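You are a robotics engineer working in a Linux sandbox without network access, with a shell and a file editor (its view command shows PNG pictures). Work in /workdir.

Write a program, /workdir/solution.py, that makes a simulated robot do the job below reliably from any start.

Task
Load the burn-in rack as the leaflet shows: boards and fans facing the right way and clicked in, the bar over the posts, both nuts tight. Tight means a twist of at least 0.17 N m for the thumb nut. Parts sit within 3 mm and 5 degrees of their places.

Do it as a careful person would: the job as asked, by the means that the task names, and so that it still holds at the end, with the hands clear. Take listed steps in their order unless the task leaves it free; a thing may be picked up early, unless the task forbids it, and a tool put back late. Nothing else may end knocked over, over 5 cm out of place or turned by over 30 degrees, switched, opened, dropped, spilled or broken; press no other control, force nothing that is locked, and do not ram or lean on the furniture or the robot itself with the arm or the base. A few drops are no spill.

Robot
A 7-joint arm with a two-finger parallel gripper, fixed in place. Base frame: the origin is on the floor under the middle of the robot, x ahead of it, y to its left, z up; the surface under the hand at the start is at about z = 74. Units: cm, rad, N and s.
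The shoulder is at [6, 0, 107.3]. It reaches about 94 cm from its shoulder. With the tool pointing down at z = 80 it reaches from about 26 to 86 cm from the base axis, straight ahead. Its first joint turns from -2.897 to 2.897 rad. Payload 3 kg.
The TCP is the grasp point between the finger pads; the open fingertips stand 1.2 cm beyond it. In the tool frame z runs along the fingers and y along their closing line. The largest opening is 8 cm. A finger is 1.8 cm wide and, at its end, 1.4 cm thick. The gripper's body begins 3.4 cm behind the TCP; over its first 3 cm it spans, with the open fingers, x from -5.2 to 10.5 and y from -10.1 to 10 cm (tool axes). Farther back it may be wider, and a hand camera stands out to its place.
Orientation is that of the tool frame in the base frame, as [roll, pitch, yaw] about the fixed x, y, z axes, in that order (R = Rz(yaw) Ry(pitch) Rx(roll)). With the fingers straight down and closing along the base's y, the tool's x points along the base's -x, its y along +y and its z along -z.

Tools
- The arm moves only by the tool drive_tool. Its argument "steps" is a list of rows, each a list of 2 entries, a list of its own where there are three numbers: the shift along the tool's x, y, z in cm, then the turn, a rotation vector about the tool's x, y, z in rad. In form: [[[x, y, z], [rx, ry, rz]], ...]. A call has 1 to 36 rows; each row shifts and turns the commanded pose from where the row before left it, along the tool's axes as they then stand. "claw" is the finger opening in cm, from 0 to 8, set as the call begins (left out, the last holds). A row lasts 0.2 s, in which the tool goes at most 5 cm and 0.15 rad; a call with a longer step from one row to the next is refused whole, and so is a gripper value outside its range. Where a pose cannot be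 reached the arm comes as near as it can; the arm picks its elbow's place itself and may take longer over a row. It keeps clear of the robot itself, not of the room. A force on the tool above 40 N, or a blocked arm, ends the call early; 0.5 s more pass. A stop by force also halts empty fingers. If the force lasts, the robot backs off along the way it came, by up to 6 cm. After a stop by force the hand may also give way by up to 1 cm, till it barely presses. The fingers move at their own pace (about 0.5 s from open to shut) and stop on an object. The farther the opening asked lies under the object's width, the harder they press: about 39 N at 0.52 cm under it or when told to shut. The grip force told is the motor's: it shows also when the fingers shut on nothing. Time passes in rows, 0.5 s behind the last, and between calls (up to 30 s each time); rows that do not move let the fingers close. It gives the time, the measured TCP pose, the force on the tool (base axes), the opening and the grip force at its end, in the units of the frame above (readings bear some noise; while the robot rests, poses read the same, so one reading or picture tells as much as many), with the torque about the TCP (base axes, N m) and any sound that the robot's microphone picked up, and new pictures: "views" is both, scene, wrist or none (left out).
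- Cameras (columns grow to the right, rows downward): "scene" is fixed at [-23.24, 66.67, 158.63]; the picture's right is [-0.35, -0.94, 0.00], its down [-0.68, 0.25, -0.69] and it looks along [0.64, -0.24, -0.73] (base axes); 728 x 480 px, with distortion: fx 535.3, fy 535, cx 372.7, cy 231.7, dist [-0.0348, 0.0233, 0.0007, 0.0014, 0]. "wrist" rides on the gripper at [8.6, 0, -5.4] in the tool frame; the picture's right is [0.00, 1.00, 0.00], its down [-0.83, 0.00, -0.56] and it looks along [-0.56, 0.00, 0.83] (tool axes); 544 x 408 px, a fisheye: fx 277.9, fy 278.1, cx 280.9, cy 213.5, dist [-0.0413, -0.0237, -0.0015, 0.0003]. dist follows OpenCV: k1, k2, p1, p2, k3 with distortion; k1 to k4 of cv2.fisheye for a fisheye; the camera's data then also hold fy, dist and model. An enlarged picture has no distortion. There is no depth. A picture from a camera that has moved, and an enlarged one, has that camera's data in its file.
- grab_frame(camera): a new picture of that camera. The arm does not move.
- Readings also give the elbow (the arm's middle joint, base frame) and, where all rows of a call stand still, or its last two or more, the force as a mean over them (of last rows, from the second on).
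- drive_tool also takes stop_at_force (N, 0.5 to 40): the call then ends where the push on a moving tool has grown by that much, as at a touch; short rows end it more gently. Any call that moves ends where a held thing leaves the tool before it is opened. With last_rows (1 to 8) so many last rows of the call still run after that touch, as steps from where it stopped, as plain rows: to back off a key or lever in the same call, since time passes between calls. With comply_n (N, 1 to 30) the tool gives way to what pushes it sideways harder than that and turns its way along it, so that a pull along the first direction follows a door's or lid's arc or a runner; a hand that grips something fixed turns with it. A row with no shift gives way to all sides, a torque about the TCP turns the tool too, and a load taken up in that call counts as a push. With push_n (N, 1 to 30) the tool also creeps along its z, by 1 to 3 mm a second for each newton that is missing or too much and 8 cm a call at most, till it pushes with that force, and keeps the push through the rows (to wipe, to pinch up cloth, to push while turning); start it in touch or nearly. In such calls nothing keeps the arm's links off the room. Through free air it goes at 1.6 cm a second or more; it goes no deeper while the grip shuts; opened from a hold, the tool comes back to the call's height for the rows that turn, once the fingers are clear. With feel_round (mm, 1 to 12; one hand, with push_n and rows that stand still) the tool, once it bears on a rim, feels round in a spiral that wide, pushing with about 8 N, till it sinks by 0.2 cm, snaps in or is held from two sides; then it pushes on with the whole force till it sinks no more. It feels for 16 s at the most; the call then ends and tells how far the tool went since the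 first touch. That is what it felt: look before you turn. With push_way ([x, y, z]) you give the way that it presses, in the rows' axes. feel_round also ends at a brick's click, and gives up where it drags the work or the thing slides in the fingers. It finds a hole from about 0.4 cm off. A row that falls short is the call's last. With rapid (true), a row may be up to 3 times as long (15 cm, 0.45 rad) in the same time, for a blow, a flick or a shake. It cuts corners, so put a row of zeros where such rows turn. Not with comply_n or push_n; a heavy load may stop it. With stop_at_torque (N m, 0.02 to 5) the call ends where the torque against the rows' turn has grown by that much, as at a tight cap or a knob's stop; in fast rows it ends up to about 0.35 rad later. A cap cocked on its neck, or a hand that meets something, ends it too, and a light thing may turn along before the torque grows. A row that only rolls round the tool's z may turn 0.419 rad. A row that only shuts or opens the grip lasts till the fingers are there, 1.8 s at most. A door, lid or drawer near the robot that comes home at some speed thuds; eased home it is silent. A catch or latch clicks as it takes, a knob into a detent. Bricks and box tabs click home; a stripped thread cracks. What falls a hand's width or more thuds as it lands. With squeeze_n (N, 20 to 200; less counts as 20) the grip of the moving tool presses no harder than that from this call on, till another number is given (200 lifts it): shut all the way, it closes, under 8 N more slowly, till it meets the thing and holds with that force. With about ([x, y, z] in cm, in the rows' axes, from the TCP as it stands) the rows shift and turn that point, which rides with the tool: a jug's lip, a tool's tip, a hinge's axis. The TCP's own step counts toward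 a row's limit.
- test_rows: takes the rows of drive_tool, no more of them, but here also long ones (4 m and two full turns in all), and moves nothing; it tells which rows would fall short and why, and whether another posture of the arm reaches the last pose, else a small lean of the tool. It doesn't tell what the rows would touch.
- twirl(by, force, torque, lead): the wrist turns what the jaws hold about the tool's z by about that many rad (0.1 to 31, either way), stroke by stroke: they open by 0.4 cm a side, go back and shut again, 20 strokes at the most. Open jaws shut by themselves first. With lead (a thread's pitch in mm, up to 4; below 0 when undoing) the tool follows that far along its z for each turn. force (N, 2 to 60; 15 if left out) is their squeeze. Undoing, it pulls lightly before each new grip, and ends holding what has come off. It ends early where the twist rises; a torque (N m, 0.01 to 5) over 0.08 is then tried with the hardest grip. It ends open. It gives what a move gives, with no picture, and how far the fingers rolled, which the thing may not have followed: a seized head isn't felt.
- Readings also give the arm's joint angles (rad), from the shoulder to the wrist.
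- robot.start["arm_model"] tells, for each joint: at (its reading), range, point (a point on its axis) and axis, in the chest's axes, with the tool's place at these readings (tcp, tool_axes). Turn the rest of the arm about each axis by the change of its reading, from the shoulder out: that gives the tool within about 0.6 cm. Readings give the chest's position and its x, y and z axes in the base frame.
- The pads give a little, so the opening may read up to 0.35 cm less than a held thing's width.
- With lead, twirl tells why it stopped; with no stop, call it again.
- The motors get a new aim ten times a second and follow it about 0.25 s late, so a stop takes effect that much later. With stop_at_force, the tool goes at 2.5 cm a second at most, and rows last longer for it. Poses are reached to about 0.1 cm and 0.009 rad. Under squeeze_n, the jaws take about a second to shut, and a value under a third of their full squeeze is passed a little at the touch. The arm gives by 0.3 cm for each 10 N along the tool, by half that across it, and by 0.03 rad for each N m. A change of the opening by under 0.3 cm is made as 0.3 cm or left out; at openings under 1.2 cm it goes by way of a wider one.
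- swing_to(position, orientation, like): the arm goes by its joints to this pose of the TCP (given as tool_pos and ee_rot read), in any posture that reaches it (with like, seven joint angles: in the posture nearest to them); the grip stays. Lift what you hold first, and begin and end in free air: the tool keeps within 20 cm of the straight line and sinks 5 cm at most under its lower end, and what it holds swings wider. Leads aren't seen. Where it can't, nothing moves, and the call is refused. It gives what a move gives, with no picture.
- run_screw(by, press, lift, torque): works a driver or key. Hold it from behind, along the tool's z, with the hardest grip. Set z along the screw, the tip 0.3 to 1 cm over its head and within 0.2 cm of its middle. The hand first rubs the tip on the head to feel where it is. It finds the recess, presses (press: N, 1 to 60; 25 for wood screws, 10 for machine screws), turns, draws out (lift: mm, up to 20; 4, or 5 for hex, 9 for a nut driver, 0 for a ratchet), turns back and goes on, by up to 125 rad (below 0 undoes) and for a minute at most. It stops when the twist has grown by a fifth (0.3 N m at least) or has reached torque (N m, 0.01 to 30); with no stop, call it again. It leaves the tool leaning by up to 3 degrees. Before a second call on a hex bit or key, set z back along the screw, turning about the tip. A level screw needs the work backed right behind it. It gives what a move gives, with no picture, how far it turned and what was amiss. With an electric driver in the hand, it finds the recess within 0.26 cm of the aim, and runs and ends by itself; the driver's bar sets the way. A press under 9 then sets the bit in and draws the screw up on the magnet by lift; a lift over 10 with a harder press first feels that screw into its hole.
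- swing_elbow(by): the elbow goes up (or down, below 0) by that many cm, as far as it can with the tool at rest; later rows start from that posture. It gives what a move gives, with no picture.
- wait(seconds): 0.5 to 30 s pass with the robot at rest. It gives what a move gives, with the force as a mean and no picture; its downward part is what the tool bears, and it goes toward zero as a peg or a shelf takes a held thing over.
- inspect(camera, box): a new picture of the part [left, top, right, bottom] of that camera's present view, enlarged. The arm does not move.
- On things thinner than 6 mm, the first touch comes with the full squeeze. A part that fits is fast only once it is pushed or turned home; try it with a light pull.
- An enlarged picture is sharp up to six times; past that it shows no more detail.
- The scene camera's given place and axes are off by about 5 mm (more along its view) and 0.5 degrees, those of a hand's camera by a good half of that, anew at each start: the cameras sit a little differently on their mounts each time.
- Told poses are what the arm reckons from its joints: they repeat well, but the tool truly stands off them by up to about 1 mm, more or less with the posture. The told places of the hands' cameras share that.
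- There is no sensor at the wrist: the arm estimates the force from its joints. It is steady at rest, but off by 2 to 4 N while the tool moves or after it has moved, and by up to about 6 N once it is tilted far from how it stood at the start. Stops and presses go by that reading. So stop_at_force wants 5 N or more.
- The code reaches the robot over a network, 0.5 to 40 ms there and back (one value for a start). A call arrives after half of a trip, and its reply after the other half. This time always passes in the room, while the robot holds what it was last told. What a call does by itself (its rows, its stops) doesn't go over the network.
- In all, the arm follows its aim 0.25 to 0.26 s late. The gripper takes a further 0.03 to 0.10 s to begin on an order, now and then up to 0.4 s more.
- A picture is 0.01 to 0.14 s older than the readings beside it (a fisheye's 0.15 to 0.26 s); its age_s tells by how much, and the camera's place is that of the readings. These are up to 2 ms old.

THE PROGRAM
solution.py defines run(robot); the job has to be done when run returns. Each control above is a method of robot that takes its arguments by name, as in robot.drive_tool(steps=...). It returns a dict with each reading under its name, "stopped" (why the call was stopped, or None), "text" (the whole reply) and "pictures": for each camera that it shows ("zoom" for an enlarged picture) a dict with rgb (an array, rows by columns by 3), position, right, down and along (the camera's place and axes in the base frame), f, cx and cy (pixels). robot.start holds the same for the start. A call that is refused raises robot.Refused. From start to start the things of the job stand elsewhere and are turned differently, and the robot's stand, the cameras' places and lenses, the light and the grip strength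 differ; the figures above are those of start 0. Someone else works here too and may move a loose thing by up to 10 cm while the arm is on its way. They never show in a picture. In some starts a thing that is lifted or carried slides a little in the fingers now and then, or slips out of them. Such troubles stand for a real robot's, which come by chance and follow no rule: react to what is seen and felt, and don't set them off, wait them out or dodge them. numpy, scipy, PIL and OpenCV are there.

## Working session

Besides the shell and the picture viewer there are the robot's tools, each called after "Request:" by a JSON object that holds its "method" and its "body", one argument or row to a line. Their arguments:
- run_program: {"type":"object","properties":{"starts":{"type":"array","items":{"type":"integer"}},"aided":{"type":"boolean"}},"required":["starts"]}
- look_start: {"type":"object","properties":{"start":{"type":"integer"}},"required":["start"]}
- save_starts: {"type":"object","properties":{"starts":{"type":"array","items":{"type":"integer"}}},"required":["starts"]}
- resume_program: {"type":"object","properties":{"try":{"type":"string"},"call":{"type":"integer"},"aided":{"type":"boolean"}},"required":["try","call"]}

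Start 0 reads:
time_s: 0.0
tool_pos: [49.48, 16.6, 102.37]
ee_rot: [3.141, -0.002, 3.14]
force: [0.0, 0.0, 0.0]
moment: [0.0, 0.0, 0.0]
opening: 8.0
gripper_force: 0.1
joint angles: [0.367, -0.187, -0.002, 2.41, 0.0, 0.92, 0.367]
elbow: [8.09, 0.79, 139.9]
chest position: [0.01, -0.02, 107.3]
chest axes: [[1.0, -0.0002, 0.0], [0.0002, 1.0, 0.0], [0.0, 0.0, 1.0]]
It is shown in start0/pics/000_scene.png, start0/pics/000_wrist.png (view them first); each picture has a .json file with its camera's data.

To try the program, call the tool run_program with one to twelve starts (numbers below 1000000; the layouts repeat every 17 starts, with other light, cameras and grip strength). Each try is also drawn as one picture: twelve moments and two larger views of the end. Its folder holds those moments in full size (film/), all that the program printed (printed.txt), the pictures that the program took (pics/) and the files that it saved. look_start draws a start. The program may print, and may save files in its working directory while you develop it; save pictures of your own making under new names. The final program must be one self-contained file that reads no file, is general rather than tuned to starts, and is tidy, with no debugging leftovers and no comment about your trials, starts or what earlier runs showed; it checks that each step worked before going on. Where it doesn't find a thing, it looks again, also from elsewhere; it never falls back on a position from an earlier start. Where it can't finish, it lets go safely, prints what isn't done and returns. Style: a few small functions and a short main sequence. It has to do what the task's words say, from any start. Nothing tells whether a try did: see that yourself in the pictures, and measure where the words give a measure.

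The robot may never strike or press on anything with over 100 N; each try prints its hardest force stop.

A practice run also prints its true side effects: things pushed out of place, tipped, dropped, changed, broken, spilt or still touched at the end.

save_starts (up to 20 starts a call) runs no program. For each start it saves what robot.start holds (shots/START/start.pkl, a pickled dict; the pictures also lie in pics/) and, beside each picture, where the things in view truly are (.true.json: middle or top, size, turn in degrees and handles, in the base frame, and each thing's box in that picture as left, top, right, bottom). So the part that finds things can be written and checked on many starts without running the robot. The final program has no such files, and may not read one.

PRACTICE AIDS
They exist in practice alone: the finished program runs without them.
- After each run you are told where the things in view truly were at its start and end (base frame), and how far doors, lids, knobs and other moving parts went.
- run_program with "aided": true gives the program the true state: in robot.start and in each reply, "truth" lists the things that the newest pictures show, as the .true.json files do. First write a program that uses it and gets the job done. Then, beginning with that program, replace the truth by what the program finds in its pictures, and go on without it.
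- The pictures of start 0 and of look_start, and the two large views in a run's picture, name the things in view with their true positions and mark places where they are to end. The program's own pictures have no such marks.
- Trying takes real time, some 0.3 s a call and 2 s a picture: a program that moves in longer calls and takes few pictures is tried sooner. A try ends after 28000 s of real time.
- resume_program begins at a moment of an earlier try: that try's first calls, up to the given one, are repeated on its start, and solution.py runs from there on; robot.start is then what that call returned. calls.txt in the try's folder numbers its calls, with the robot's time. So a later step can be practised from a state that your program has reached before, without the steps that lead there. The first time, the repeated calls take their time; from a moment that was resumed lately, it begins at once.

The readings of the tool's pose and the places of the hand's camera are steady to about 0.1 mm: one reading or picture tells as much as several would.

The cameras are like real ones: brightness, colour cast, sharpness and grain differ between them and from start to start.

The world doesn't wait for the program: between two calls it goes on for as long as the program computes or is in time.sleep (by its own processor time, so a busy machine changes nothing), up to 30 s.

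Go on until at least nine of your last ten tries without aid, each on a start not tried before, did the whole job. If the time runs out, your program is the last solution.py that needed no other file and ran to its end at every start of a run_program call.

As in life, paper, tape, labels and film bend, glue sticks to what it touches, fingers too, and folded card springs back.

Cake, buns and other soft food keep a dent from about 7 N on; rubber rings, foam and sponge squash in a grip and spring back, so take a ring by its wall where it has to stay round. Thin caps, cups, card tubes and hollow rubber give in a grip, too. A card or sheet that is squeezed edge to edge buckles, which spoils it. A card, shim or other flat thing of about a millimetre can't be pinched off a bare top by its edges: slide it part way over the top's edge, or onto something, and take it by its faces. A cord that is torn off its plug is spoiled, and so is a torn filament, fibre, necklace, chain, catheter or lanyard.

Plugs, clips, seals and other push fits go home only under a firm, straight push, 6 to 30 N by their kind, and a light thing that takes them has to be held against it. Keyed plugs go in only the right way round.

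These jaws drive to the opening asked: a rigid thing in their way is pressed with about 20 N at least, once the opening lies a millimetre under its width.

```bash
cd /workdir && ls -laR . | head -50 && cat start0/pics/*.json; nproc; python3 -V
```

```text
.:
total 16
drwxr-xr-x  4 agent agent 4096 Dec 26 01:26 .
drwxr-xr-x 22 root  root  4096 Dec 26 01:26 ..
drwxr-xr-x  2 agent agent 4096 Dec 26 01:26 pics
drwxr-xr-x  3 agent agent 4096 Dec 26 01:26 start0

./pics:
total 8
drwxr-xr-x 2 agent agent 4096 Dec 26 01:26 .
drwxr-xr-x 4 agent agent 4096 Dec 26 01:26 ..

./start0:
total 12
drwxr-xr-x 3 agent agent 4096 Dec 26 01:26 .
drwxr-xr-x 4 agent agent 4096 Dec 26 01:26 ..
drwxr-xr-x 2 agent agent 4096 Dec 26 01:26 pics

./start0/pics:
total 872
drwxr-xr-x 2 agent agent   4096 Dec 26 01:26 .
drwxr-xr-x 3 agent agent   4096 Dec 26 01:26 ..
-rw-r--r-- 1 agent agent    276 Jan  1  1970 000_scene.json
-rw-r--r-- 1 agent agent 519359 Jan  1  1970 000_scene.png
-rw-r--r-- 1 agent agent    273 Jan  1  1970 000_wrist.json
-rw-r--r-- 1 agent agent 353412 Jan  1  1970 000_wrist.png
{"position": [-23.24, 66.67, 158.63], "right": [-0.3482, -0.9374, 0.0], "down": [-0.6827, 0.2536, -0.6853], "along": [0.6424, -0.2386, -0.7283], "f": 535.3, "cx": 372.7, "cy": 231.7, "fy": 535.0, "dist": [-0.0348, 0.0233, 0.0007, 0.0014, 0], "model": "radial", "age_s": 0.064}{"position": [40.83, 16.47, 107.77], "right": [0.0017, 1.0, -0.0015], "down": [0.8288, -0.0006, 0.5596], "along": [0.5596, -0.0023, -0.8288], "f": 277.9, "cx": 280.9, "cy": 213.5, "fy": 278.1, "dist": [-0.0413, -0.0237, -0.0015, 0.0003], "model": "fisheye", "age_s": 0.236}2
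Python 3.13.15
```

View /workdir/start0/pics/000_scene.png

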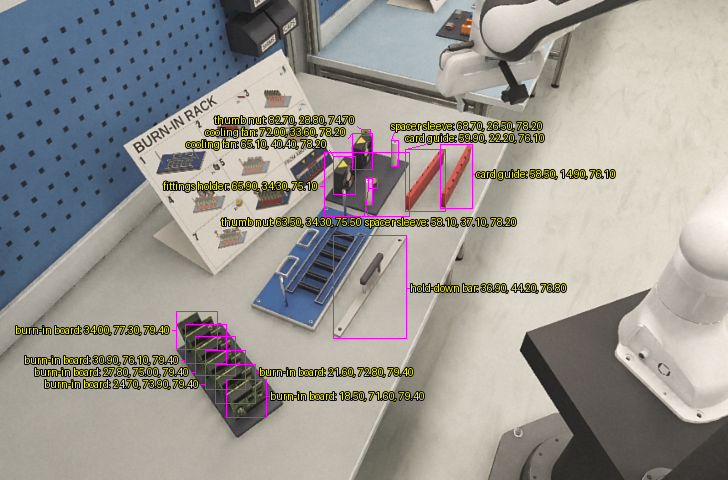

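View /workdir/start0/pics/000_wrist.png

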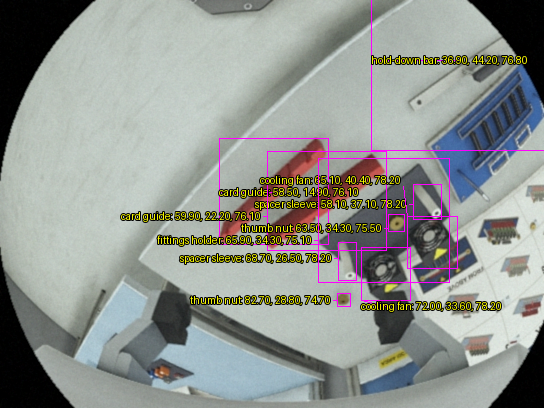

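Request:
{"method": "save_starts", "body": {
  "starts": [0,1,2,3,4,5,6,7,8,9,10,11,12,13,14,15,16]
}}

```text
shots/0: start.pkl, pics/000_scene.true.json, pics/000_wrist.true.json
shots/1: start.pkl, pics/000_scene.true.json, pics/000_wrist.true.json
shots/2: start.pkl, pics/000_scene.true.json, pics/000_wrist.true.json
shots/3: start.pkl, pics/000_scene.true.json, pics/000_wrist.true.json
shots/4: start.pkl, pics/000_scene.true.json, pics/000_wrist.true.json
shots/5: start.pkl, pics/000_scene.true.json, pics/000_wrist.true.json
shots/6: start.pkl, pics/000_scene.true.json, pics/000_wrist.true.json
shots/7: start.pkl, pics/000_scene.true.json, pics/000_wrist.true.json
shots/8: start.pkl, pics/000_scene.true.json, pics/000_wrist.true.json
shots/9: start.pkl, pics/000_scene.true.json, pics/000_wrist.true.json
shots/10: start.pkl, pics/000_scene.true.json, pics/000_wrist.true.json
shots/11: start.pkl, pics/000_scene.true.json, pics/000_wrist.true.json
shots/12: start.pkl, pics/000_scene.true.json, pics/000_wrist.true.json
shots/13: start.pkl, pics/000_scene.true.json, pics/000_wrist.true.json
shots/14: start.pkl, pics/000_scene.true.json, pics/000_wrist.true.json
shots/15: start.pkl, pics/000_scene.true.json, pics/000_wrist.true.json
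shots/16: start.pkl, pics/000_scene.true.json, pics/000_wrist.true.json
```

```bash
cd /workdir && ls -R shots | head -30; cat shots/0/pics/*true.json | head -300; pip list 2>/dev/null; free -g
```

```text
shots:
0
1
10
11
12
13
14
15
16
2
3
4
5
6
7
8
9

shots/0:
pics
start.pkl

shots/0/pics:
000_scene.json
000_scene.png
000_scene.true.json
000_wrist.json
000_wrist.png
000_wrist.true.json
{"time_s": 0.0, "things": [{"name": "card guide", "centre": [58.5, 14.9, 76.1], "size": [19.0, 1.2, 4.2], "yaw": -45.0, "tilt": 0, "foot_top_z": [74.0, 78.2], "box": [440, 144, 472, 208]}, {"name": "spacer sleeve", "centre": [58.1, 37.1, 78.2], "size": [1.4, 1.4, 6.9], "yaw": -45.0, "tilt": 0, "foot_top_z": [74.8, 81.7], "box": [365, 178, 372, 205]}, {"name": "card guide", "centre": [59.9, 22.2, 76.1], "size": [19.0, 1.2, 4.2], "yaw": 131.0, "tilt": 0, "foot_top_z": [74.0, 78.2], "box": [405, 149, 445, 211]}, {"name": "spacer sleeve", "centre": [68.7, 26.5, 78.2], "size": [1.4, 1.4, 6.9], "yaw": -45.0, "tilt": 0, "foot_top_z": [74.8, 81.7], "box": [391, 140, 398, 166]}, {"name": "hold-down bar", "centre": [36.9, 44.2, 76.8], "size": [27.6, 1.6, 5.6], "yaw": -49.0, "tilt": 0, "foot_top_z": [74.0, 79.6], "box": [333, 235, 406, 338]}, {"name": "burn-in board", "centre": [18.5, 71.6, 79.4], "size": [1.4, 5.8, 9.2], "yaw": -160.0, "tilt": 4, "foot_top_z": [74.7, 84.0], "box": [226, 379, 266, 417]}, {"name": "burn-in board", "centre": [21.6, 72.8, 79.4], "size": [1.4, 5.8, 9.2], "yaw": -160.0, "tilt": 4, "foot_top_z": [74.7, 84.0], "box": [215, 364, 255, 403]}, {"name": "burn-in board", "centre": [24.7, 73.9, 79.4], "size": [1.4, 5.8, 9.2], "yaw": -160.0, "tilt": 4, "foot_top_z": [74.7, 84.0], "box": [205, 350, 245, 389]}, {"name": "burn-in board", "centre": [27.8, 75.0, 79.4], "size": [1.4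, 5.8, 9.2], "yaw": -160.0, "tilt": 4, "foot_top_z": [74.7, 84.0], "box": [195, 336, 235, 375]}, {"name": "burn-in board", "centre": [30.9, 76.1, 79.4], "size": [1.4, 5.8, 9.2], "yaw": -160.0, "tilt": 4, "foot_top_z": [74.7, 84.0], "box": [185, 324, 226, 363]}, {"name": "burn-in board", "centre": [34.0, 77.3, 79.4], "size": [1.4, 5.8, 9.2], "yaw": -160.0, "tilt": 4, "foot_top_z": [74.7, 84.0], "box": [176, 311, 217, 349]}, {"name": "cooling fan", "centre": [65.1, 40.4, 78.2], "size": [6.0, 2.5, 6.8], "yaw": -45.0, "tilt": 0, "foot_top_z": [74.8, 81.5], "box": [333, 156, 355, 194]}, {"name": "thumb nut", "centre": [63.5, 34.3, 75.5], "size": [2.4, 2.4, 1.5], "yaw": 62.0, "tilt": 0, "foot_top_z": [74.8, 76.3], "box": [368, 177, 377, 188]}, {"name": "cooling fan", "centre": [72.0, 33.6, 78.2], "size": [6.0, 2.5, 6.8], "yaw": -45.0, "tilt": 0, "foot_top_z": [74.8, 81.5], "box": [352, 133, 372, 169]}, {"name": "thumb nut", "centre": [82.7, 28.8, 74.7], "size": [2.4, 2.4, 1.5], "yaw": -121.0, "tilt": 0, "foot_top_z": [74.0, 75.5], "box": [361, 129, 370, 135]}, {"name": "fittings holder", "centre": [65.9, 34.3, 75.1], "size": [20.0, 13.0, 2.2], "yaw": -45.0, "tilt": 0, "foot_top_z": [74.0, 76.2], "box": [324, 152, 409, 216]}]}{"time_s": 0.0, "things": [{"name": "card guide", "centre": [58.5, 14.9, 76.1], "size": [19.0, 1.2, 4.2], "yaw": -45.0, "tilt": 0, "foot_top_z": [74.0, 78.2], "box": [219, 138, 328, 244]}, {"name": "spacer sleeve", "centre": [58.1, 37.1, 78.2], "size": [1.4, 1.4, 6.9], "yaw": -45.0, "tilt": 0, "foot_top_z": [74.8, 81.7], "box": [413, 184, 441, 219]}, {"name": "card guide", "centre": [59.9, 22.2, 76.1], "size": [19.0, 1.2, 4.2], "yaw": 131.0, "tilt": 0, "foot_top_z": [74.0, 78.2], "box": [267, 151, 386, 250]}, {"name": "spacer sleeve", "centre": [68.7, 26.5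, 78.2], "size": [1.4, 1.4, 6.9], "yaw": -45.0, "tilt": 0, "foot_top_z": [74.8, 81.7], "box": [338, 242, 356, 280]}, {"name": "hold-down bar", "centre": [36.9, 44.2, 76.8], "size": [27.6, 1.6, 5.6], "yaw": -49.0, "tilt": 0, "foot_top_z": [74.0, 79.6], "box": [371, -28, 549, 150]}, {"name": "burn-in board", "centre": [18.5, 71.6, 79.4], "size": [1.4, 5.8, 9.2], "yaw": -160.0, "tilt": 4, "foot_top_z": [74.7, 84.0]}, {"name": "burn-in board", "centre": [21.6, 72.8, 79.4], "size": [1.4, 5.8, 9.2], "yaw": -160.0, "tilt": 4, "foot_top_z": [74.7, 84.0]}, {"name": "burn-in board", "centre": [24.7, 73.9, 79.4], "size": [1.4, 5.8, 9.2], "yaw": -160.0, "tilt": 4, "foot_top_z": [74.7, 84.0]}, {"name": "burn-in board", "centre": [27.8, 75.0, 79.4], "size": [1.4, 5.8, 9.2], "yaw": -160.0, "tilt": 4, "foot_top_z": [74.7, 84.0]}, {"name": "burn-in board", "centre": [30.9, 76.1, 79.4], "size": [1.4, 5.8, 9.2], "yaw": -160.0, "tilt": 4, "foot_top_z": [74.7, 84.0]}, {"name": "burn-in board", "centre": [34.0, 77.3, 79.4], "size": [1.4, 5.8, 9.2], "yaw": -160.0, "tilt": 4, "foot_top_z": [74.7, 84.0]}, {"name": "cooling fan", "centre": [65.1, 40.4, 78.2], "size": [6.0, 2.5, 6.8], "yaw": -45.0, "tilt": 0, "foot_top_z": [74.8, 81.5], "box": [407, 216, 457, 268]}, {"name": "thumb nut", "centre": [63.5, 34.3, 75.5], "size": [2.4, 2.4, 1.5], "yaw": 62.0, "tilt": 0, "foot_top_z": [74.8, 76.3], "box": [388, 214, 404, 231]}, {"name": "cooling fan", "centre": [72.0, 33.6, 78.2], "size": [6.0, 2.5, 6.8], "yaw": -45.0, "tilt": 0, "foot_top_z": [74.8, 81.5], "box": [361, 247, 410, 300]}, {"name": "thumb nut", "centre": [82.7, 28.8, 74.7], "size": [2.4, 2.4, 1.5], "yaw": -121.0, "tilt": 0, "foot_top_z": [74.0, 75.5], "box": [337, 293, 350, 306]}, {"name": "fittings holder", "centre": [65.9, 34.3, 75.1], "size":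 [20.0, 13.0, 2.2], "yaw": -45.0, "tilt": 0, "foot_top_z": [74.0, 76.2], "box": [318, 158, 449, 282]}]}               total        used        free      shared  buff/cache   available
Mem:               3           0           3           0           0           3
Swap:              0           0           0
```

```bash
cd /workdir && cat > show.py <<'E'
import pickle,json,sys,numpy as np,cv2
d=pickle.load(open('shots/0/start.pkl','rb'))
for k,v in d.items():
    if k!='pictures': print(k,v)
print({k:{a:(b if a!='rgb' else b.shape) for a,b in v.items()} for k,v in d['pictures'].items()})
for s in range(17):
    d=pickle.load(open(f'shots/{s}/start.pkl','rb'))
    print('---',s,d['tool_pos'],d['ee_rot'],d['pictures']['scene']['position'])
    T=json.load(open(f'shots/{s}/pics/000_scene.true.json'))['things']
    for t in sorted(T,key=lambda t:t['name']): print('   ',t['name'],t['centre'],t['size'],t['yaw'],t['tilt'])
E
python3 show.py; python3 -c "import cv2,scipy,numpy;print(cv2.__version__,scipy.__version__,numpy.__version__)"
```

```text
stopped None
text time_s: 0.0
tool_pos: [49.48, 16.6, 102.37]
ee_rot: [3.141, -0.002, 3.14]
force: [0.0, 0.0, 0.0]
moment: [0.0, 0.0, 0.0]
opening: 8.0
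gripper_force: 0.1
joint angles: [0.367, -0.187, -0.002, 2.41, 0.0, 0.92, 0.367]
elbow: [8.09, 0.79, 139.9]
chest position: [0.01, -0.02, 107.3]
chest axes: [[1.0, -0.0002, 0.0], [0.0002, 1.0, 0.0], [0.0, 0.0, 1.0]]
time_s 0.0
tool_pos [49.48, 16.6, 102.37]
ee_rot [3.141, -0.002, 3.14]
force [0.0, 0.0, 0.0]
moment [0.0, 0.0, 0.0]
opening 8.0
gripper_force 0.1
joint angles [0.367, -0.187, -0.002, 2.41, 0.0, 0.92, 0.367]
elbow [8.09, 0.79, 139.9]
chest position [0.01, -0.02, 107.3]
chest axes [[1.0, -0.0002, 0.0], [0.0002, 1.0, 0.0], [0.0, 0.0, 1.0]]
arm_model {'at': [0.36582, -0.18605, -0.00122, 2.4096, -0.00035, 0.91996, 0.36617], 'range': [[-2.86234, 2.86234], [-1.72788, 1.72788], [-2.86234, 2.86234], [0.10472, 3.03687], [-2.86234, 2.86234], [-0.57596, 3.12414], [-3.64774, 2.07694]], 'point': [[6.0, 0.0, 0.0], [6.0, 0.0, 0.0], [0.54, -2.09, 31.06], [8.12, 0.8, 32.58], [41.3, 13.47, 15.81], [41.3, 13.47, 15.81], [49.5, 16.6, 5.09]], 'axis': [[0.0, 0.0, 1.0], [-0.3578, 0.9338, 0.0], [-0.1727, -0.0662, 0.9828], [-0.3567, 0.9342, 0.0002], [0.7421, 0.2835, -0.6075], [-0.3568, 0.9342, 0.0], [-0.0019, -0.0007, -1.0]], 'slides': [False, False, False, False, False, False, False], 'tcp': [49.48, 16.6, -4.91], 'tool_axes': [[-1.0, 0.0012, 0.0019], [0.0012, 1.0, -0.0007], [-0.0019, -0.0007, -1.0]]}
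{'scene': {'position': array([-23.24,  66.67, 158.63]), 'right': array([-0.3482, -0.9374,  0.    ]), 'down': array([-0.6827,  0.2536, -0.6853]), 'along': array([ 0.6424, -0.2386, -0.7283]), 'f': 535.3, 'cx': 372.7, 'cy': 231.7, 'fy': 535.0, 'dist': array([-0.0348,  0.0233,  0.0007,  0.0014,  0.    ]), 'model': 'radial', 'age_s': 0.064, 'rgb': (480, 728, 3)}, 'wrist': {'position': array([ 40.83,  16.47, 107.77]), 'right': array([ 0.0017,  1.    , -0.0015]), 'down': array([ 8.288e-01, -6.000e-04,  5.596e-01]), 'along': array([ 0.5596, -0.0023, -0.8288]), 'f': 277.9, 'cx': 280.9, 'cy': 213.5, 'fy': 278.1, 'dist': array([-0.0413, -0.0237, -0.0015,  0.0003]), 'model': 'fisheye', 'age_s': 0.236, 'rgb': (408, 544, 3)}}
--- 0 [49.48, 16.6, 102.37] [3.141, -0.002, 3.14] [-23.24  66.67 158.63]
    burn-in board [18.5, 71.6, 79.4] [1.4, 5.8, 9.2] -160.0 4
    burn-in board [21.6, 72.8, 79.4] [1.4, 5.8, 9.2] -160.0 4
    burn-in board [24.7, 73.9, 79.4] [1.4, 5.8, 9.2] -160.0 4
    burn-in board [27.8, 75.0, 79.4] [1.4, 5.8, 9.2] -160.0 4
    burn-in board [30.9, 76.1, 79.4] [1.4, 5.8, 9.2] -160.0 4
    burn-in board [34.0, 77.3, 79.4] [1.4, 5.8, 9.2] -160.0 4
    card guide [58.5, 14.9, 76.1] [19.0, 1.2, 4.2] -45.0 0
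    card guide [59.9, 22.2, 76.1] [19.0, 1.2, 4.2] 131.0 0
    cooling fan [65.1, 40.4, 78.2] [6.0, 2.5, 6.8] -45.0 0
    cooling fan [72.0, 33.6, 78.2] [6.0, 2.5, 6.8] -45.0 0
    fittings holder [65.9, 34.3, 75.1] [20.0, 13.0, 2.2] -45.0 0
    hold-down bar [36.9, 44.2, 76.8] [27.6, 1.6, 5.6] -49.0 0
    spacer sleeve [58.1, 37.1, 78.2] [1.4, 1.4, 6.9] -45.0 0
    spacer sleeve [68.7, 26.5, 78.2] [1.4, 1.4, 6.9] -45.0 0
    thumb nut [63.5, 34.3, 75.5] [2.4, 2.4, 1.5] 62.0 0
    thumb nut [82.7, 28.8, 74.7] [2.4, 2.4, 1.5] -121.0 0
--- 1 [53.93, -0.86, 109.29] [3.141, 0.0, -3.141] [ 32.28 -68.68 164.76]
    burn-in board [12.5, 53.0, 79.4] [1.4, 5.8, 9.2] -123.0 4
    burn-in board [14.3, 55.8, 79.4] [1.4, 5.8, 9.2] -123.0 4
    burn-in board [16.1, 58.5, 79.4] [1.4, 5.8, 9.2] -123.0 4
    burn-in board [17.9, 61.3, 79.4] [1.4, 5.8, 9.2] -123.0 4
    burn-in board [19.8, 64.0, 79.4] [1.4, 5.8, 9.2] -123.0 4
    burn-in board [21.6, 66.8, 79.4] [1.4, 5.8, 9.2] -123.0 4
    card guide [52.8, 21.1, 76.1] [19.0, 1.2, 4.2] -59.0 0
    card guide [59.8, 44.3, 76.1] [19.0, 1.2, 4.2] 43.0 0
    cooling fan [62.3, 34.3, 78.2] [6.0, 2.5, 6.8] -44.0 0
    cooling fan [69.1, 27.6, 78.2] [6.0, 2.5, 6.8] -44.0 0
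    hold-down bar [29.6, 34.4, 76.8] [27.6, 1.6, 5.6] -36.0 0
    spacer sleeve [55.2, 31.0, 78.2] [1.4, 1.4, 6.9] -44.0 0
    spacer sleeve [66.0, 20.5, 78.2] [1.4, 1.4, 6.9] -44.0 0
    thumb nut [58.7, 27.6, 75.5] [2.4, 2.4, 1.5] -44.0 0
    thumb nut [74.6, 34.5, 74.7] [2.4, 2.4, 1.5] 135.0 0
--- 2 [41.75, 24.69, 109.49] [3.14, -0.002, 3.136] [-24.59  78.88 143.9 ]
    burn-in board [15.7, 51.3, 79.4] [1.4, 5.8, 9.2] -123.0 4
    burn-in board [17.6, 54.0, 79.4] [1.4, 5.8, 9.2] -123.0 4
    burn-in board [19.4, 56.8, 79.4] [1.4, 5.8, 9.2] -123.0 4
    burn-in board [21.2, 59.5, 79.4] [1.4, 5.8, 9.2] -123.0 4
    burn-in board [23.0, 62.3, 79.4] [1.4, 5.8, 9.2] -123.0 4
    burn-in board [24.8, 65.1, 79.4] [1.4, 5.8, 9.2] -123.0 4
    card guide [73.4, 28.2, 76.1] [19.0, 1.2, 4.2] 116.0 0
    card guide [51.2, 10.3, 76.1] [19.0, 1.2, 4.2] 150.0 0
    cooling fan [62.0, 23.0, 78.2] [6.0, 2.5, 6.8] -49.0 0
    cooling fan [68.3, 15.8, 78.2] [6.0, 2.5, 6.8] -49.0 0
    fittings holder [62.2, 16.9, 75.1] [20.0, 13.0, 2.2] -49.0 0
    hold-down bar [36.1, 31.7, 76.8] [27.6, 1.6, 5.6] -53.0 0
    spacer sleeve [54.7, 20.3, 78.2] [1.4, 1.4, 6.9] -49.0 0
    spacer sleeve [64.5, 9.0, 78.2] [1.4, 1.4, 6.9] -49.0 0
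    thumb nut [58.7, 18.4, 75.5] [2.4, 2.4, 1.5] 150.0 0
    thumb nut [60.4, 13.3, 75.5] [2.4, 2.4, 1.5] 7.0 0
--- 3 [32.64, 35.85, 111.96] [-3.14, 0.0, 3.141] [ 76.4  -17.87 164.05]
    burn-in board [10.6, 47.5, 79.4] [1.4, 5.8, 9.2] -102.0 4
    burn-in board [11.2, 50.7, 79.4] [1.4, 5.8, 9.2] -102.0 4
    burn-in board [11.9, 54.0, 79.4] [1.4, 5.8, 9.2] -102.0 4
    burn-in board [12.6, 57.2, 79.4] [1.4, 5.8, 9.2] -102.0 4
    burn-in board [13.3, 60.4, 79.4] [1.4, 5.8, 9.2] -102.0 4
    burn-in board [14.0, 63.6, 79.4] [1.4, 5.8, 9.2] -102.0 4
    card guide [54.1, 4.6, 76.1] [19.0, 1.2, 4.2] 126.0 0
    card guide [69.7, 35.4, 76.1] [19.0, 1.2, 4.2] -67.0 0
    cooling fan [57.5, 25.6, 78.2] [6.0, 2.5, 6.8] -50.0 0
    cooling fan [63.6, 18.2, 78.2] [6.0, 2.5, 6.8] -50.0 0
    hold-down bar [29.4, 30.1, 76.8] [27.6, 1.6, 5.6] -54.0 0
    leaflet [46.9, 64.4, 87.3] [42.0, 19.3, 26.5] -28.0 0
    spacer sleeve [50.1, 23.0, 78.2] [1.4, 1.4, 6.9] -50.0 0
    spacer sleeve [59.8, 11.5, 78.2] [1.4, 1.4, 6.9] -50.0 0
    thumb nut [54.5, 21.4, 75.5] [2.4, 2.4, 1.5] 4.0 0
    thumb nut [77.1, 16.5, 74.7] [2.4, 2.4, 1.5] 48.0 0
--- 4 [46.49, 0.47, 104.36] [3.141, 0.0, -3.142] [-27.23  62.03 143.98]
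    burn-in board [13.4, 41.9, 79.4] [1.4, 5.8, 9.2] -128.0 4
    burn-in board [15.4, 44.5, 79.4] [1.4, 5.8, 9.2] -128.0 4
    burn-in board [17.4, 47.1, 79.4] [1.4, 5.8, 9.2] -128.0 4
    burn-in board [19.5, 49.7, 79.4] [1.4, 5.8, 9.2] -128.0 4
    burn-in board [21.5, 52.3, 79.4] [1.4, 5.8, 9.2] -128.0 4
    burn-in board [23.5, 54.9, 79.4] [1.4, 5.8, 9.2] -128.0 4
    card guide [52.8, 21.8, 76.1] [19.0, 1.2, 4.2] 49.0 0
    card guide [63.6, 4.9, 76.1] [19.0, 1.2, 4.2] -48.0 0
    cooling fan [67.7, 23.1, 78.2] [6.0, 2.5, 6.8] -33.0 0
    cooling fan [75.7, 17.9, 78.2] [6.0, 2.5, 6.8] -33.0 0
    fittings holder [69.6, 17.3, 75.1] [20.0, 13.0, 2.2] -33.0 0
    hold-down bar [35.4, 28.2, 76.8] [27.6, 1.6, 5.6] 118.0 0
    spacer sleeve [61.4, 18.5, 78.2] [1.4, 1.4, 6.9] -33.0 0
    spacer sleeve [73.9, 10.3, 78.2] [1.4, 1.4, 6.9] -33.0 0
    thumb nut [65.5, 15.8, 75.5] [2.4, 2.4, 1.5] -33.0 0
    thumb nut [69.8, 13.0, 75.5] [2.4, 2.4, 1.5] -33.0 0
--- 5 [27.63, 37.69, 112.97] [3.141, 0.0, -3.142] [ 80.11 -15.56 152.06]
    burn-in board [25.3, 55.2, 79.4] [1.4, 5.8, 9.2] -110.0 4
    burn-in board [26.5, 58.3, 79.4] [1.4, 5.8, 9.2] -110.0 4
    burn-in board [27.6, 61.4, 79.4] [1.4, 5.8, 9.2] -110.0 4
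    burn-in board [28.7, 64.5, 79.4] [1.4, 5.8, 9.2] -110.0 4
    burn-in board [29.9, 67.6, 79.4] [1.4, 5.8, 9.2] -110.0 4
    burn-in board [31.0, 70.7, 79.4] [1.4, 5.8, 9.2] -110.0 4
    card guide [58.1, 18.5, 76.1] [19.0, 1.2, 4.2] -35.0 0
    card guide [59.8, 36.4, 76.1] [19.0, 1.2, 4.2] -135.0 0
    cooling fan [71.9, 33.9, 78.2] [6.0, 2.5, 6.8] -24.0 0
    cooling fan [80.6, 29.9, 78.2] [6.0, 2.5, 6.8] -24.0 0
    hold-down bar [41.1, 41.7, 76.8] [27.6, 1.6, 5.6] -40.0 0
    spacer sleeve [66.4, 28.4, 78.2] [1.4, 1.4, 6.9] -24.0 0
    spacer sleeve [80.1, 22.2, 78.2] [1.4, 1.4, 6.9] -24.0 0
    thumb nut [70.9, 26.3, 75.5] [2.4, 2.4, 1.5] -24.0 0
    thumb nut [76.2, 26.2, 75.5] [2.4, 2.4, 1.5] 77.0 0
--- 6 [54.16, 1.67, 102.52] [3.141, 0.0, -3.142] [-29.32  71.24 139.25]
    burn-in board [14.9, 50.8, 79.4] [1.4, 5.8, 9.2] -126.0 4
    burn-in board [16.8, 53.5, 79.4] [1.4, 5.8, 9.2] -126.0 4
    burn-in board [18.7, 56.2, 79.4] [1.4, 5.8, 9.2] -126.0 4
    burn-in board [20.7, 58.9, 79.4] [1.4, 5.8, 9.2] -126.0 4
    burn-in board [22.6, 61.5, 79.4] [1.4, 5.8, 9.2] -126.0 4
    burn-in board [24.5, 64.2, 79.4] [1.4, 5.8, 9.2] -126.0 4
    card guide [45.1, 3.4, 76.1] [19.0, 1.2, 4.2] -37.0 0
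    card guide [61.1, 2.6, 76.1] [19.0, 1.2, 4.2] 101.0 0
    cooling fan [64.1, 26.7, 78.2] [6.0, 2.5, 6.8] -49.0 0
    cooling fan [70.4, 19.4, 78.2] [6.0, 2.5, 6.8] -49.0 0
    fittings holder [64.4, 20.6, 75.1] [20.0, 13.0, 2.2] -49.0 0
    hold-down bar [36.4, 22.5, 76.8] [27.6, 1.6, 5.6] -35.0 0
    spacer sleeve [56.8, 24.0, 78.2] [1.4, 1.4, 6.9] -49.0 0
    spacer sleeve [66.6, 12.6, 78.2] [1.4, 1.4, 6.9] -49.0 0
    thumb nut [60.0, 20.3, 75.5] [2.4, 2.4, 1.5] -49.0 0
    thumb nut [63.4, 16.3, 75.5] [2.4, 2.4, 1.5] -49.0 0
--- 7 [12.56, 53.18, 104.49] [3.14, 0.002, 3.141] [ 77.97 -40.37 141.82]
    board holder [27.4, 65.8, 74.7] [9.0, 21.0, 1.4] -27.0 0
    burn-in board [23.4, 58.0, 79.4] [1.4, 5.8, 9.2] -117.0 4
    burn-in board [24.9, 61.0, 79.4] [1.4, 5.8, 9.2] -117.0 4
    burn-in board [26.4, 63.9, 79.4] [1.4, 5.8, 9.2] -117.0 4
    burn-in board [27.9, 66.8, 79.4] [1.4, 5.8, 9.2] -117.0 4
    burn-in board [29.4, 69.8, 79.4] [1.4, 5.8, 9.2] -117.0 4
    burn-in board [31.0, 72.7, 79.4] [1.4, 5.8, 9.2] -117.0 4
    card guide [68.1, 6.6, 76.1] [19.0, 1.2, 4.2] -54.0 0
    card guide [46.4, 29.1, 76.1] [19.0, 1.2, 4.2] -35.0 0
    cooling fan [67.2, 33.5, 78.2] [6.0, 2.5, 6.8] -53.0 0
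    cooling fan [72.9, 25.8, 78.2] [6.0, 2.5, 6.8] -53.0 0
    hold-down bar [38.7, 26.7, 76.8] [27.6, 1.6, 5.6] -49.0 0
    spacer sleeve [59.7, 31.3, 78.2] [1.4, 1.4, 6.9] -53.0 0
    spacer sleeve [68.7, 19.3, 78.2] [1.4, 1.4, 6.9] -53.0 0
    thumb nut [64.4, 28.5, 75.5] [2.4, 2.4, 1.5] 77.0 0
    thumb nut [65.8, 23.2, 75.5] [2.4, 2.4, 1.5] -53.0 0
--- 8 [51.93, -14.34, 106.96] [3.142, 0.0, -3.138] [ 31.04 -90.34 137.14]
    burn-in board [56.6, 19.3, 79.4] [1.4, 5.8, 9.2] -173.0 4
    burn-in board [59.9, 19.7, 79.4] [1.4, 5.8, 9.2] -173.0 4
    burn-in board [63.1, 20.1, 79.4] [1.4, 5.8, 9.2] -173.0 4
    burn-in board [66.4, 20.5, 79.4] [1.4, 5.8, 9.2] -173.0 4
    burn-in board [69.7, 20.8, 79.4] [1.4, 5.8, 9.2] -173.0 4
    burn-in board [73.0, 21.2, 79.4] [1.4, 5.8, 9.2] -173.0 4
    card guide [73.5, -54.0, 76.1] [19.0, 1.2, 4.2] -169.0 0
    card guide [74.2, -10.4, 76.1] [19.0, 1.2, 4.2] -104.0 0
    cooling fan [70.6, -35.2, 78.2] [6.0, 2.5, 6.8] -90.0 0
    cooling fan [70.6, -44.8, 78.2] [6.0, 2.5, 6.8] -90.0 0
    fittings holder [66.8, -40.0, 75.1] [20.0, 13.0, 2.2] -90.0 0
    hold-down bar [43.1, -10.5, 76.8] [27.6, 1.6, 5.6] -90.0 0
    spacer sleeve [63.3, -32.5, 78.2] [1.4, 1.4, 6.9] -90.0 0
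    spacer sleeve [63.3, -47.5, 78.2] [1.4, 1.4, 6.9] -90.0 0
    thumb nut [64.0, -26.9, 74.7] [2.4, 2.4, 1.5] -60.0 0
    thumb nut [64.5, -41.5, 75.5] [2.4, 2.4, 1.5] -90.0 0
--- 9 [45.92, 29.44, 110.56] [-3.141, 0.0, -3.142] [ 47.6  -46.88 146.84]
    burn-in board [14.9, 45.5, 79.4] [1.4, 5.8, 9.2] -140.0 4
    burn-in board [17.4, 47.6, 79.4] [1.4, 5.8, 9.2] -140.0 4
    burn-in board [20.0, 49.7, 79.4] [1.4, 5.8, 9.2] -140.0 4
    burn-in board [22.5, 51.8, 79.4] [1.4, 5.8, 9.2] -140.0 4
    burn-in board [25.0, 53.9, 79.4] [1.4, 5.8, 9.2] -140.0 4
    burn-in board [27.6, 56.0, 79.4] [1.4, 5.8, 9.2] -140.0 4
    card guide [49.7, 14.6, 76.1] [19.0, 1.2, 4.2] 112.0 0
    card guide [33.0, 34.1, 76.1] [19.0, 1.2, 4.2] -50.0 0
    cooling fan [64.2, 31.4, 78.2] [6.0, 2.5, 6.8] -52.0 0
    cooling fan [72.9, 30.2, 75.2] [6.0, 2.5, 6.8] 127.0 90
    fittings holder [64.2, 25.2, 75.1] [20.0, 13.0, 2.2] -52.0 0
    hold-down bar [30.6, 30.6, 76.8] [27.6, 1.6, 5.6] -45.0 0
    spacer sleeve [56.8, 29.0, 78.2] [1.4, 1.4, 6.9] -52.0 0
    spacer sleeve [66.0, 17.2, 78.2] [1.4, 1.4, 6.9] -52.0 0
    thumb nut [59.8, 25.1, 75.5] [2.4, 2.4, 1.5] -52.0 0
    thumb nut [82.0, 17.5, 74.7] [2.4, 2.4, 1.5] 1.0 0
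--- 10 [38.52, -11.86, 104.1] [3.142, 0.0, 3.141] [ 57.7  -39.03 159.14]
    burn-in board [15.9, 44.2, 79.4] [1.4, 5.8, 9.2] -169.0 4
    burn-in board [19.2, 44.8, 79.4] [1.4, 5.8, 9.2] -169.0 4
    burn-in board [22.4, 45.5, 79.4] [1.4, 5.8, 9.2] -169.0 4
    burn-in board [25.6, 46.1, 79.4] [1.4, 5.8, 9.2] -169.0 4
    burn-in board [28.9, 46.8, 79.4] [1.4, 5.8, 9.2] -169.0 4
    burn-in board [32.1, 47.4, 79.4] [1.4, 5.8, 9.2] -169.0 4
    card guide [44.6, 6.4, 76.1] [19.0, 1.2, 4.2] 128.0 0
    card guide [63.2, 0.5, 76.1] [19.0, 1.2, 4.2] 150.0 0
    cooling fan [70.0, 15.7, 78.2] [6.0, 2.5, 6.8] -47.0 0
    cooling fan [76.6, 8.6, 78.2] [6.0, 2.5, 6.8] -47.0 0
    hold-down bar [38.6, 21.8, 76.8] [27.6, 1.6, 5.6] 133.0 0
    spacer sleeve [62.9, 12.6, 78.2] [1.4, 1.4, 6.9] -47.0 0
    spacer sleeve [73.1, 1.7, 78.2] [1.4, 1.4, 6.9] -47.0 0
    thumb nut [66.2, 9.1, 75.5] [2.4, 2.4, 1.5] -47.0 0
    thumb nut [69.8, 5.3, 75.5] [2.4, 2.4, 1.5] -47.0 0
--- 11 [31.01, 46.6, 110.66] [-3.139, 0.0, -3.142] [ 62.42 -29.94 165.08]
    board holder [36.4, 53.9, 74.7] [9.0, 21.0, 1.4] -41.0 0
    burn-in board [30.8, 47.3, 79.4] [1.4, 5.8, 9.2] -131.0 4
    burn-in board [32.9, 49.8, 79.4] [1.4, 5.8, 9.2] -131.0 4
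    burn-in board [35.1, 52.3, 79.4] [1.4, 5.8, 9.2] -131.0 4
    burn-in board [37.2, 54.8, 79.4] [1.4, 5.8, 9.2] -131.0 4
    burn-in board [39.4, 57.3, 79.4] [1.4, 5.8, 9.2] -131.0 4
    burn-in board [41.5, 59.8, 79.4] [1.4, 5.8, 9.2] -131.0 4
    card guide [57.5, 1.7, 76.1] [19.0, 1.2, 4.2] -48.0 0
    card guide [63.4, 8.5, 76.1] [19.0, 1.2, 4.2] 113.0 0
    cooling fan [77.0, 22.5, 78.2] [6.0, 2.5, 6.8] -52.0 0
    cooling fan [83.0, 14.9, 78.2] [6.0, 2.5, 6.8] -52.0 0
    hold-down bar [38.9, 23.6, 76.8] [27.6, 1.6, 5.6] -53.0 0
    spacer sleeve [69.6, 20.1, 78.2] [1.4, 1.4, 6.9] -52.0 0
    spacer sleeve [78.9, 8.3, 78.2] [1.4, 1.4, 6.9] -52.0 0
    thumb nut [72.7, 16.2, 75.5] [2.4, 2.4, 1.5] -52.0 0
    thumb nut [75.9, 12.1, 75.5] [2.4, 2.4, 1.5] -52.0 0
--- 12 [44.64, -5.59, 108.61] [-3.139, -0.002, -3.14] [ 15.14 -67.44 136.9 ]
    burn-in board [63.2, 26.6, 79.4] [1.4, 5.8, 9.2] 172.0 4
    burn-in board [66.5, 26.1, 79.4] [1.4, 5.8, 9.2] 172.0 4
    burn-in board [69.7, 25.7, 79.4] [1.4, 5.8, 9.2] 172.0 4
    burn-in board [73.0, 25.2, 79.4] [1.4, 5.8, 9.2] 172.0 4
    burn-in board [76.3, 24.7, 79.4] [1.4, 5.8, 9.2] 172.0 4
    burn-in board [79.5, 24.2, 79.4] [1.4, 5.8, 9.2] 172.0 4
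    card guide [53.9, -28.9, 76.1] [19.0, 1.2, 4.2] -33.0 0
    card guide [58.6, -7.4, 76.1] [19.0, 1.2, 4.2] -77.0 0
    cooling fan [76.2, -17.1, 78.2] [6.0, 2.5, 6.8] -74.0 0
    cooling fan [78.8, -26.3, 78.2] [6.0, 2.5, 6.8] -74.0 0
    hold-down bar [52.2, -5.5, 76.8] [27.6, 1.6, 5.6] -93.0 0
    spacer sleeve [68.4, -16.5, 78.2] [1.4, 1.4, 6.9] -74.0 0
    spacer sleeve [72.6, -31.0, 78.2] [1.4, 1.4, 6.9] -74.0 0
    thumb nut [71.3, -22.1, 75.5] [2.4, 2.4, 1.5] -112.0 0
    thumb nut [68.3, -36.3, 74.7] [2.4, 2.4, 1.5] -37.0 0
--- 13 [43.62, -4.99, 109.72] [-3.141, -0.002, 3.14] [ 83.82 -36.91 146.  ]
    burn-in board [34.4, 56.5, 79.4] [1.4, 5.8, 9.2] -109.0 4
    burn-in board [35.5, 59.7, 79.4] [1.4, 5.8, 9.2] -109.0 4
    burn-in board [36.5, 62.8, 79.4] [1.4, 5.8, 9.2] -109.0 4
    burn-in board [37.6, 65.9, 79.4] [1.4, 5.8, 9.2] -109.0 4
    burn-in board [38.6, 69.0, 79.4] [1.4, 5.8, 9.2] -109.0 4
    burn-in board [39.7, 72.2, 79.4] [1.4, 5.8, 9.2] -109.0 4
    card guide [63.4, 4.8, 76.1] [19.0, 1.2, 4.2] -45.0 0
    card guide [72.9, 15.0, 76.1] [19.0, 1.2, 4.2] -38.0 0
    cooling fan [82.0, 29.3, 78.2] [6.0, 2.5, 6.8] -37.0 0
    cooling fan [89.7, 23.6, 78.2] [6.0, 2.5, 6.8] -37.0 0
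    hold-down bar [48.7, 31.9, 76.8] [27.6, 1.6, 5.6] -57.0 0
    spacer sleeve [75.5, 25.1, 78.2] [1.4, 1.4, 6.9] -37.0 0
    spacer sleeve [87.5, 16.1, 78.2] [1.4, 1.4, 6.9] -37.0 0
    thumb nut [68.8, 28.2, 74.7] [2.4, 2.4, 1.5] 62.0 0
    thumb nut [83.6, 19.1, 75.5] [2.4, 2.4, 1.5] -37.0 0
--- 14 [51.14, -5.82, 109.26] [3.141, 0.0, 3.14] [ 72.84 -22.57 157.59]
    burn-in board [29.4, 55.7, 79.4] [1.4, 5.8, 9.2] -105.0 4
    burn-in board [30.2, 58.9, 79.4] [1.4, 5.8, 9.2] -105.0 4
    burn-in board [31.1, 62.1, 79.4] [1.4, 5.8, 9.2] -105.0 4
    burn-in board [31.9, 65.3, 79.4] [1.4, 5.8, 9.2] -105.0 4
    burn-in board [32.8, 68.5, 79.4] [1.4, 5.8, 9.2] -105.0 4
    burn-in board [33.6, 71.7, 79.4] [1.4, 5.8, 9.2] -105.0 4
    card guide [75.6, 18.5, 76.1] [19.0, 1.2, 4.2] 128.0 0
    card guide [58.9, 23.2, 76.1] [19.0, 1.2, 4.2] 138.0 0
    cooling fan [79.2, 35.4, 78.2] [6.0, 2.5, 6.8] -45.0 0
    cooling fan [86.0, 28.6, 78.2] [6.0, 2.5, 6.8] -45.0 0
    hold-down bar [30.8, 38.8, 76.8] [27.6, 1.6, 5.6] -50.0 0
    spacer sleeve [72.1, 32.1, 78.2] [1.4, 1.4, 6.9] -45.0 0
    spacer sleeve [82.8, 21.5, 78.2] [1.4, 1.4, 6.9] -45.0 0
    thumb nut [75.6, 28.6, 75.5] [2.4, 2.4, 1.5] -45.0 0
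    thumb nut [85.8, 19.9, 74.9] [2.4, 2.4, 1.5] -54.0 12
--- 15 [37.45, 41.56, 106.92] [-3.14, 0.0, -3.141] [ 37.67 -34.69 150.42]
    board holder [27.2, 67.4, 74.7] [9.0, 21.0, 1.4] -51.0 0
    burn-in board [20.4, 61.9, 79.4] [1.4, 5.8, 9.2] -141.0 4
    burn-in board [23.0, 64.0, 79.4] [1.4, 5.8, 9.2] -141.0 4
    burn-in board [25.6, 66.1, 79.4] [1.4, 5.8, 9.2] -141.0 4
    burn-in board [28.1, 68.1, 79.4] [1.4, 5.8, 9.2] -141.0 4
    burn-in board [30.7, 70.2, 79.4] [1.4, 5.8, 9.2] -141.0 4
    burn-in board [33.3, 72.3, 79.4] [1.4, 5.8, 9.2] -141.0 4
    card guide [52.3, 16.9, 76.1] [19.0, 1.2, 4.2] 149.0 0
    card guide [55.1, 24.1, 76.1] [19.0, 1.2, 4.2] -58.0 0
    cooling fan [70.5, 42.3, 75.8] [6.0, 2.5, 6.8] -134.0 98
    cooling fan [78.2, 27.6, 78.2] [6.0, 2.5, 6.8] -55.0 0
    hold-down bar [38.2, 42.1, 76.8] [27.6, 1.6, 5.6] -38.0 0
    spacer sleeve [65.2, 33.5, 78.2] [1.4, 1.4, 6.9] -55.0 0
    spacer sleeve [73.8, 21.2, 78.2] [1.4, 1.4, 6.9] -55.0 0
    thumb nut [60.4, 37.3, 75.0] [2.4, 2.4, 1.5] -111.0 47
    thumb nut [71.0, 25.2, 75.5] [2.4, 2.4, 1.5] -55.0 0
--- 16 [41.09, 18.51, 108.3] [-3.142, 0.0, 3.141] [-21.14  55.6  158.63]
    burn-in board [14.9, 71.7, 79.4] [1.4, 5.8, 9.2] -166.0 4
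    burn-in board [18.1, 72.5, 79.4] [1.4, 5.8, 9.2] -166.0 4
    burn-in board [21.3, 73.3, 79.4] [1.4, 5.8, 9.2] -166.0 4
    burn-in board [24.5, 74.1, 79.4] [1.4, 5.8, 9.2] -166.0 4
    burn-in board [27.7, 74.9, 79.4] [1.4, 5.8, 9.2] -166.0 4
    burn-in board [30.9, 75.7, 79.4] [1.4, 5.8, 9.2] -166.0 4
    card guide [56.0, 16.8, 76.1] [19.0, 1.2, 4.2] 138.0 0
    card guide [59.3, 20.9, 76.1] [19.0, 1.2, 4.2] -41.0 0
    cooling fan [60.3, 55.3, 75.2] [6.0, 2.5, 6.8] -116.0 90
    cooling fan [72.6, 30.0, 78.2] [6.0, 2.5, 6.8] -53.0 0
    fittings holder [66.7, 31.5, 75.1] [20.0, 13.0, 2.2] -53.0 0
    hold-down bar [33.3, 36.3, 76.8] [27.6, 1.6, 5.6] -40.0 0
    spacer sleeve [59.3, 35.4, 78.2] [1.4, 1.4, 6.9] -53.0 0
    spacer sleeve [68.4, 23.4, 78.2] [1.4, 1.4, 6.9] -53.0 0
    thumb nut [62.6, 36.5, 75.5] [2.4, 2.4, 1.5] -64.0 0
    thumb nut [65.4, 27.3, 75.5] [2.4, 2.4, 1.5] -53.0 0
4.12.0 1.16.1 2.3.5
```

```bash
cd /workdir && mkdir -p v && python3 -c "
import cv2,numpy as np
for g,ss in enumerate([range(0,6),range(6,12),range(12,17)]):
    ims=[cv2.imread(f'shots/{s}/pics/000_scene.png') for s in ss]
    while len(ims)<6: ims.append(ims[0]*0)
    cv2.imwrite(f'v/sc{g}.png',np.vstack([np.hstack(ims[i:i+2]) for i in (0,2,4)]))
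"
```

```text
(no output)
```

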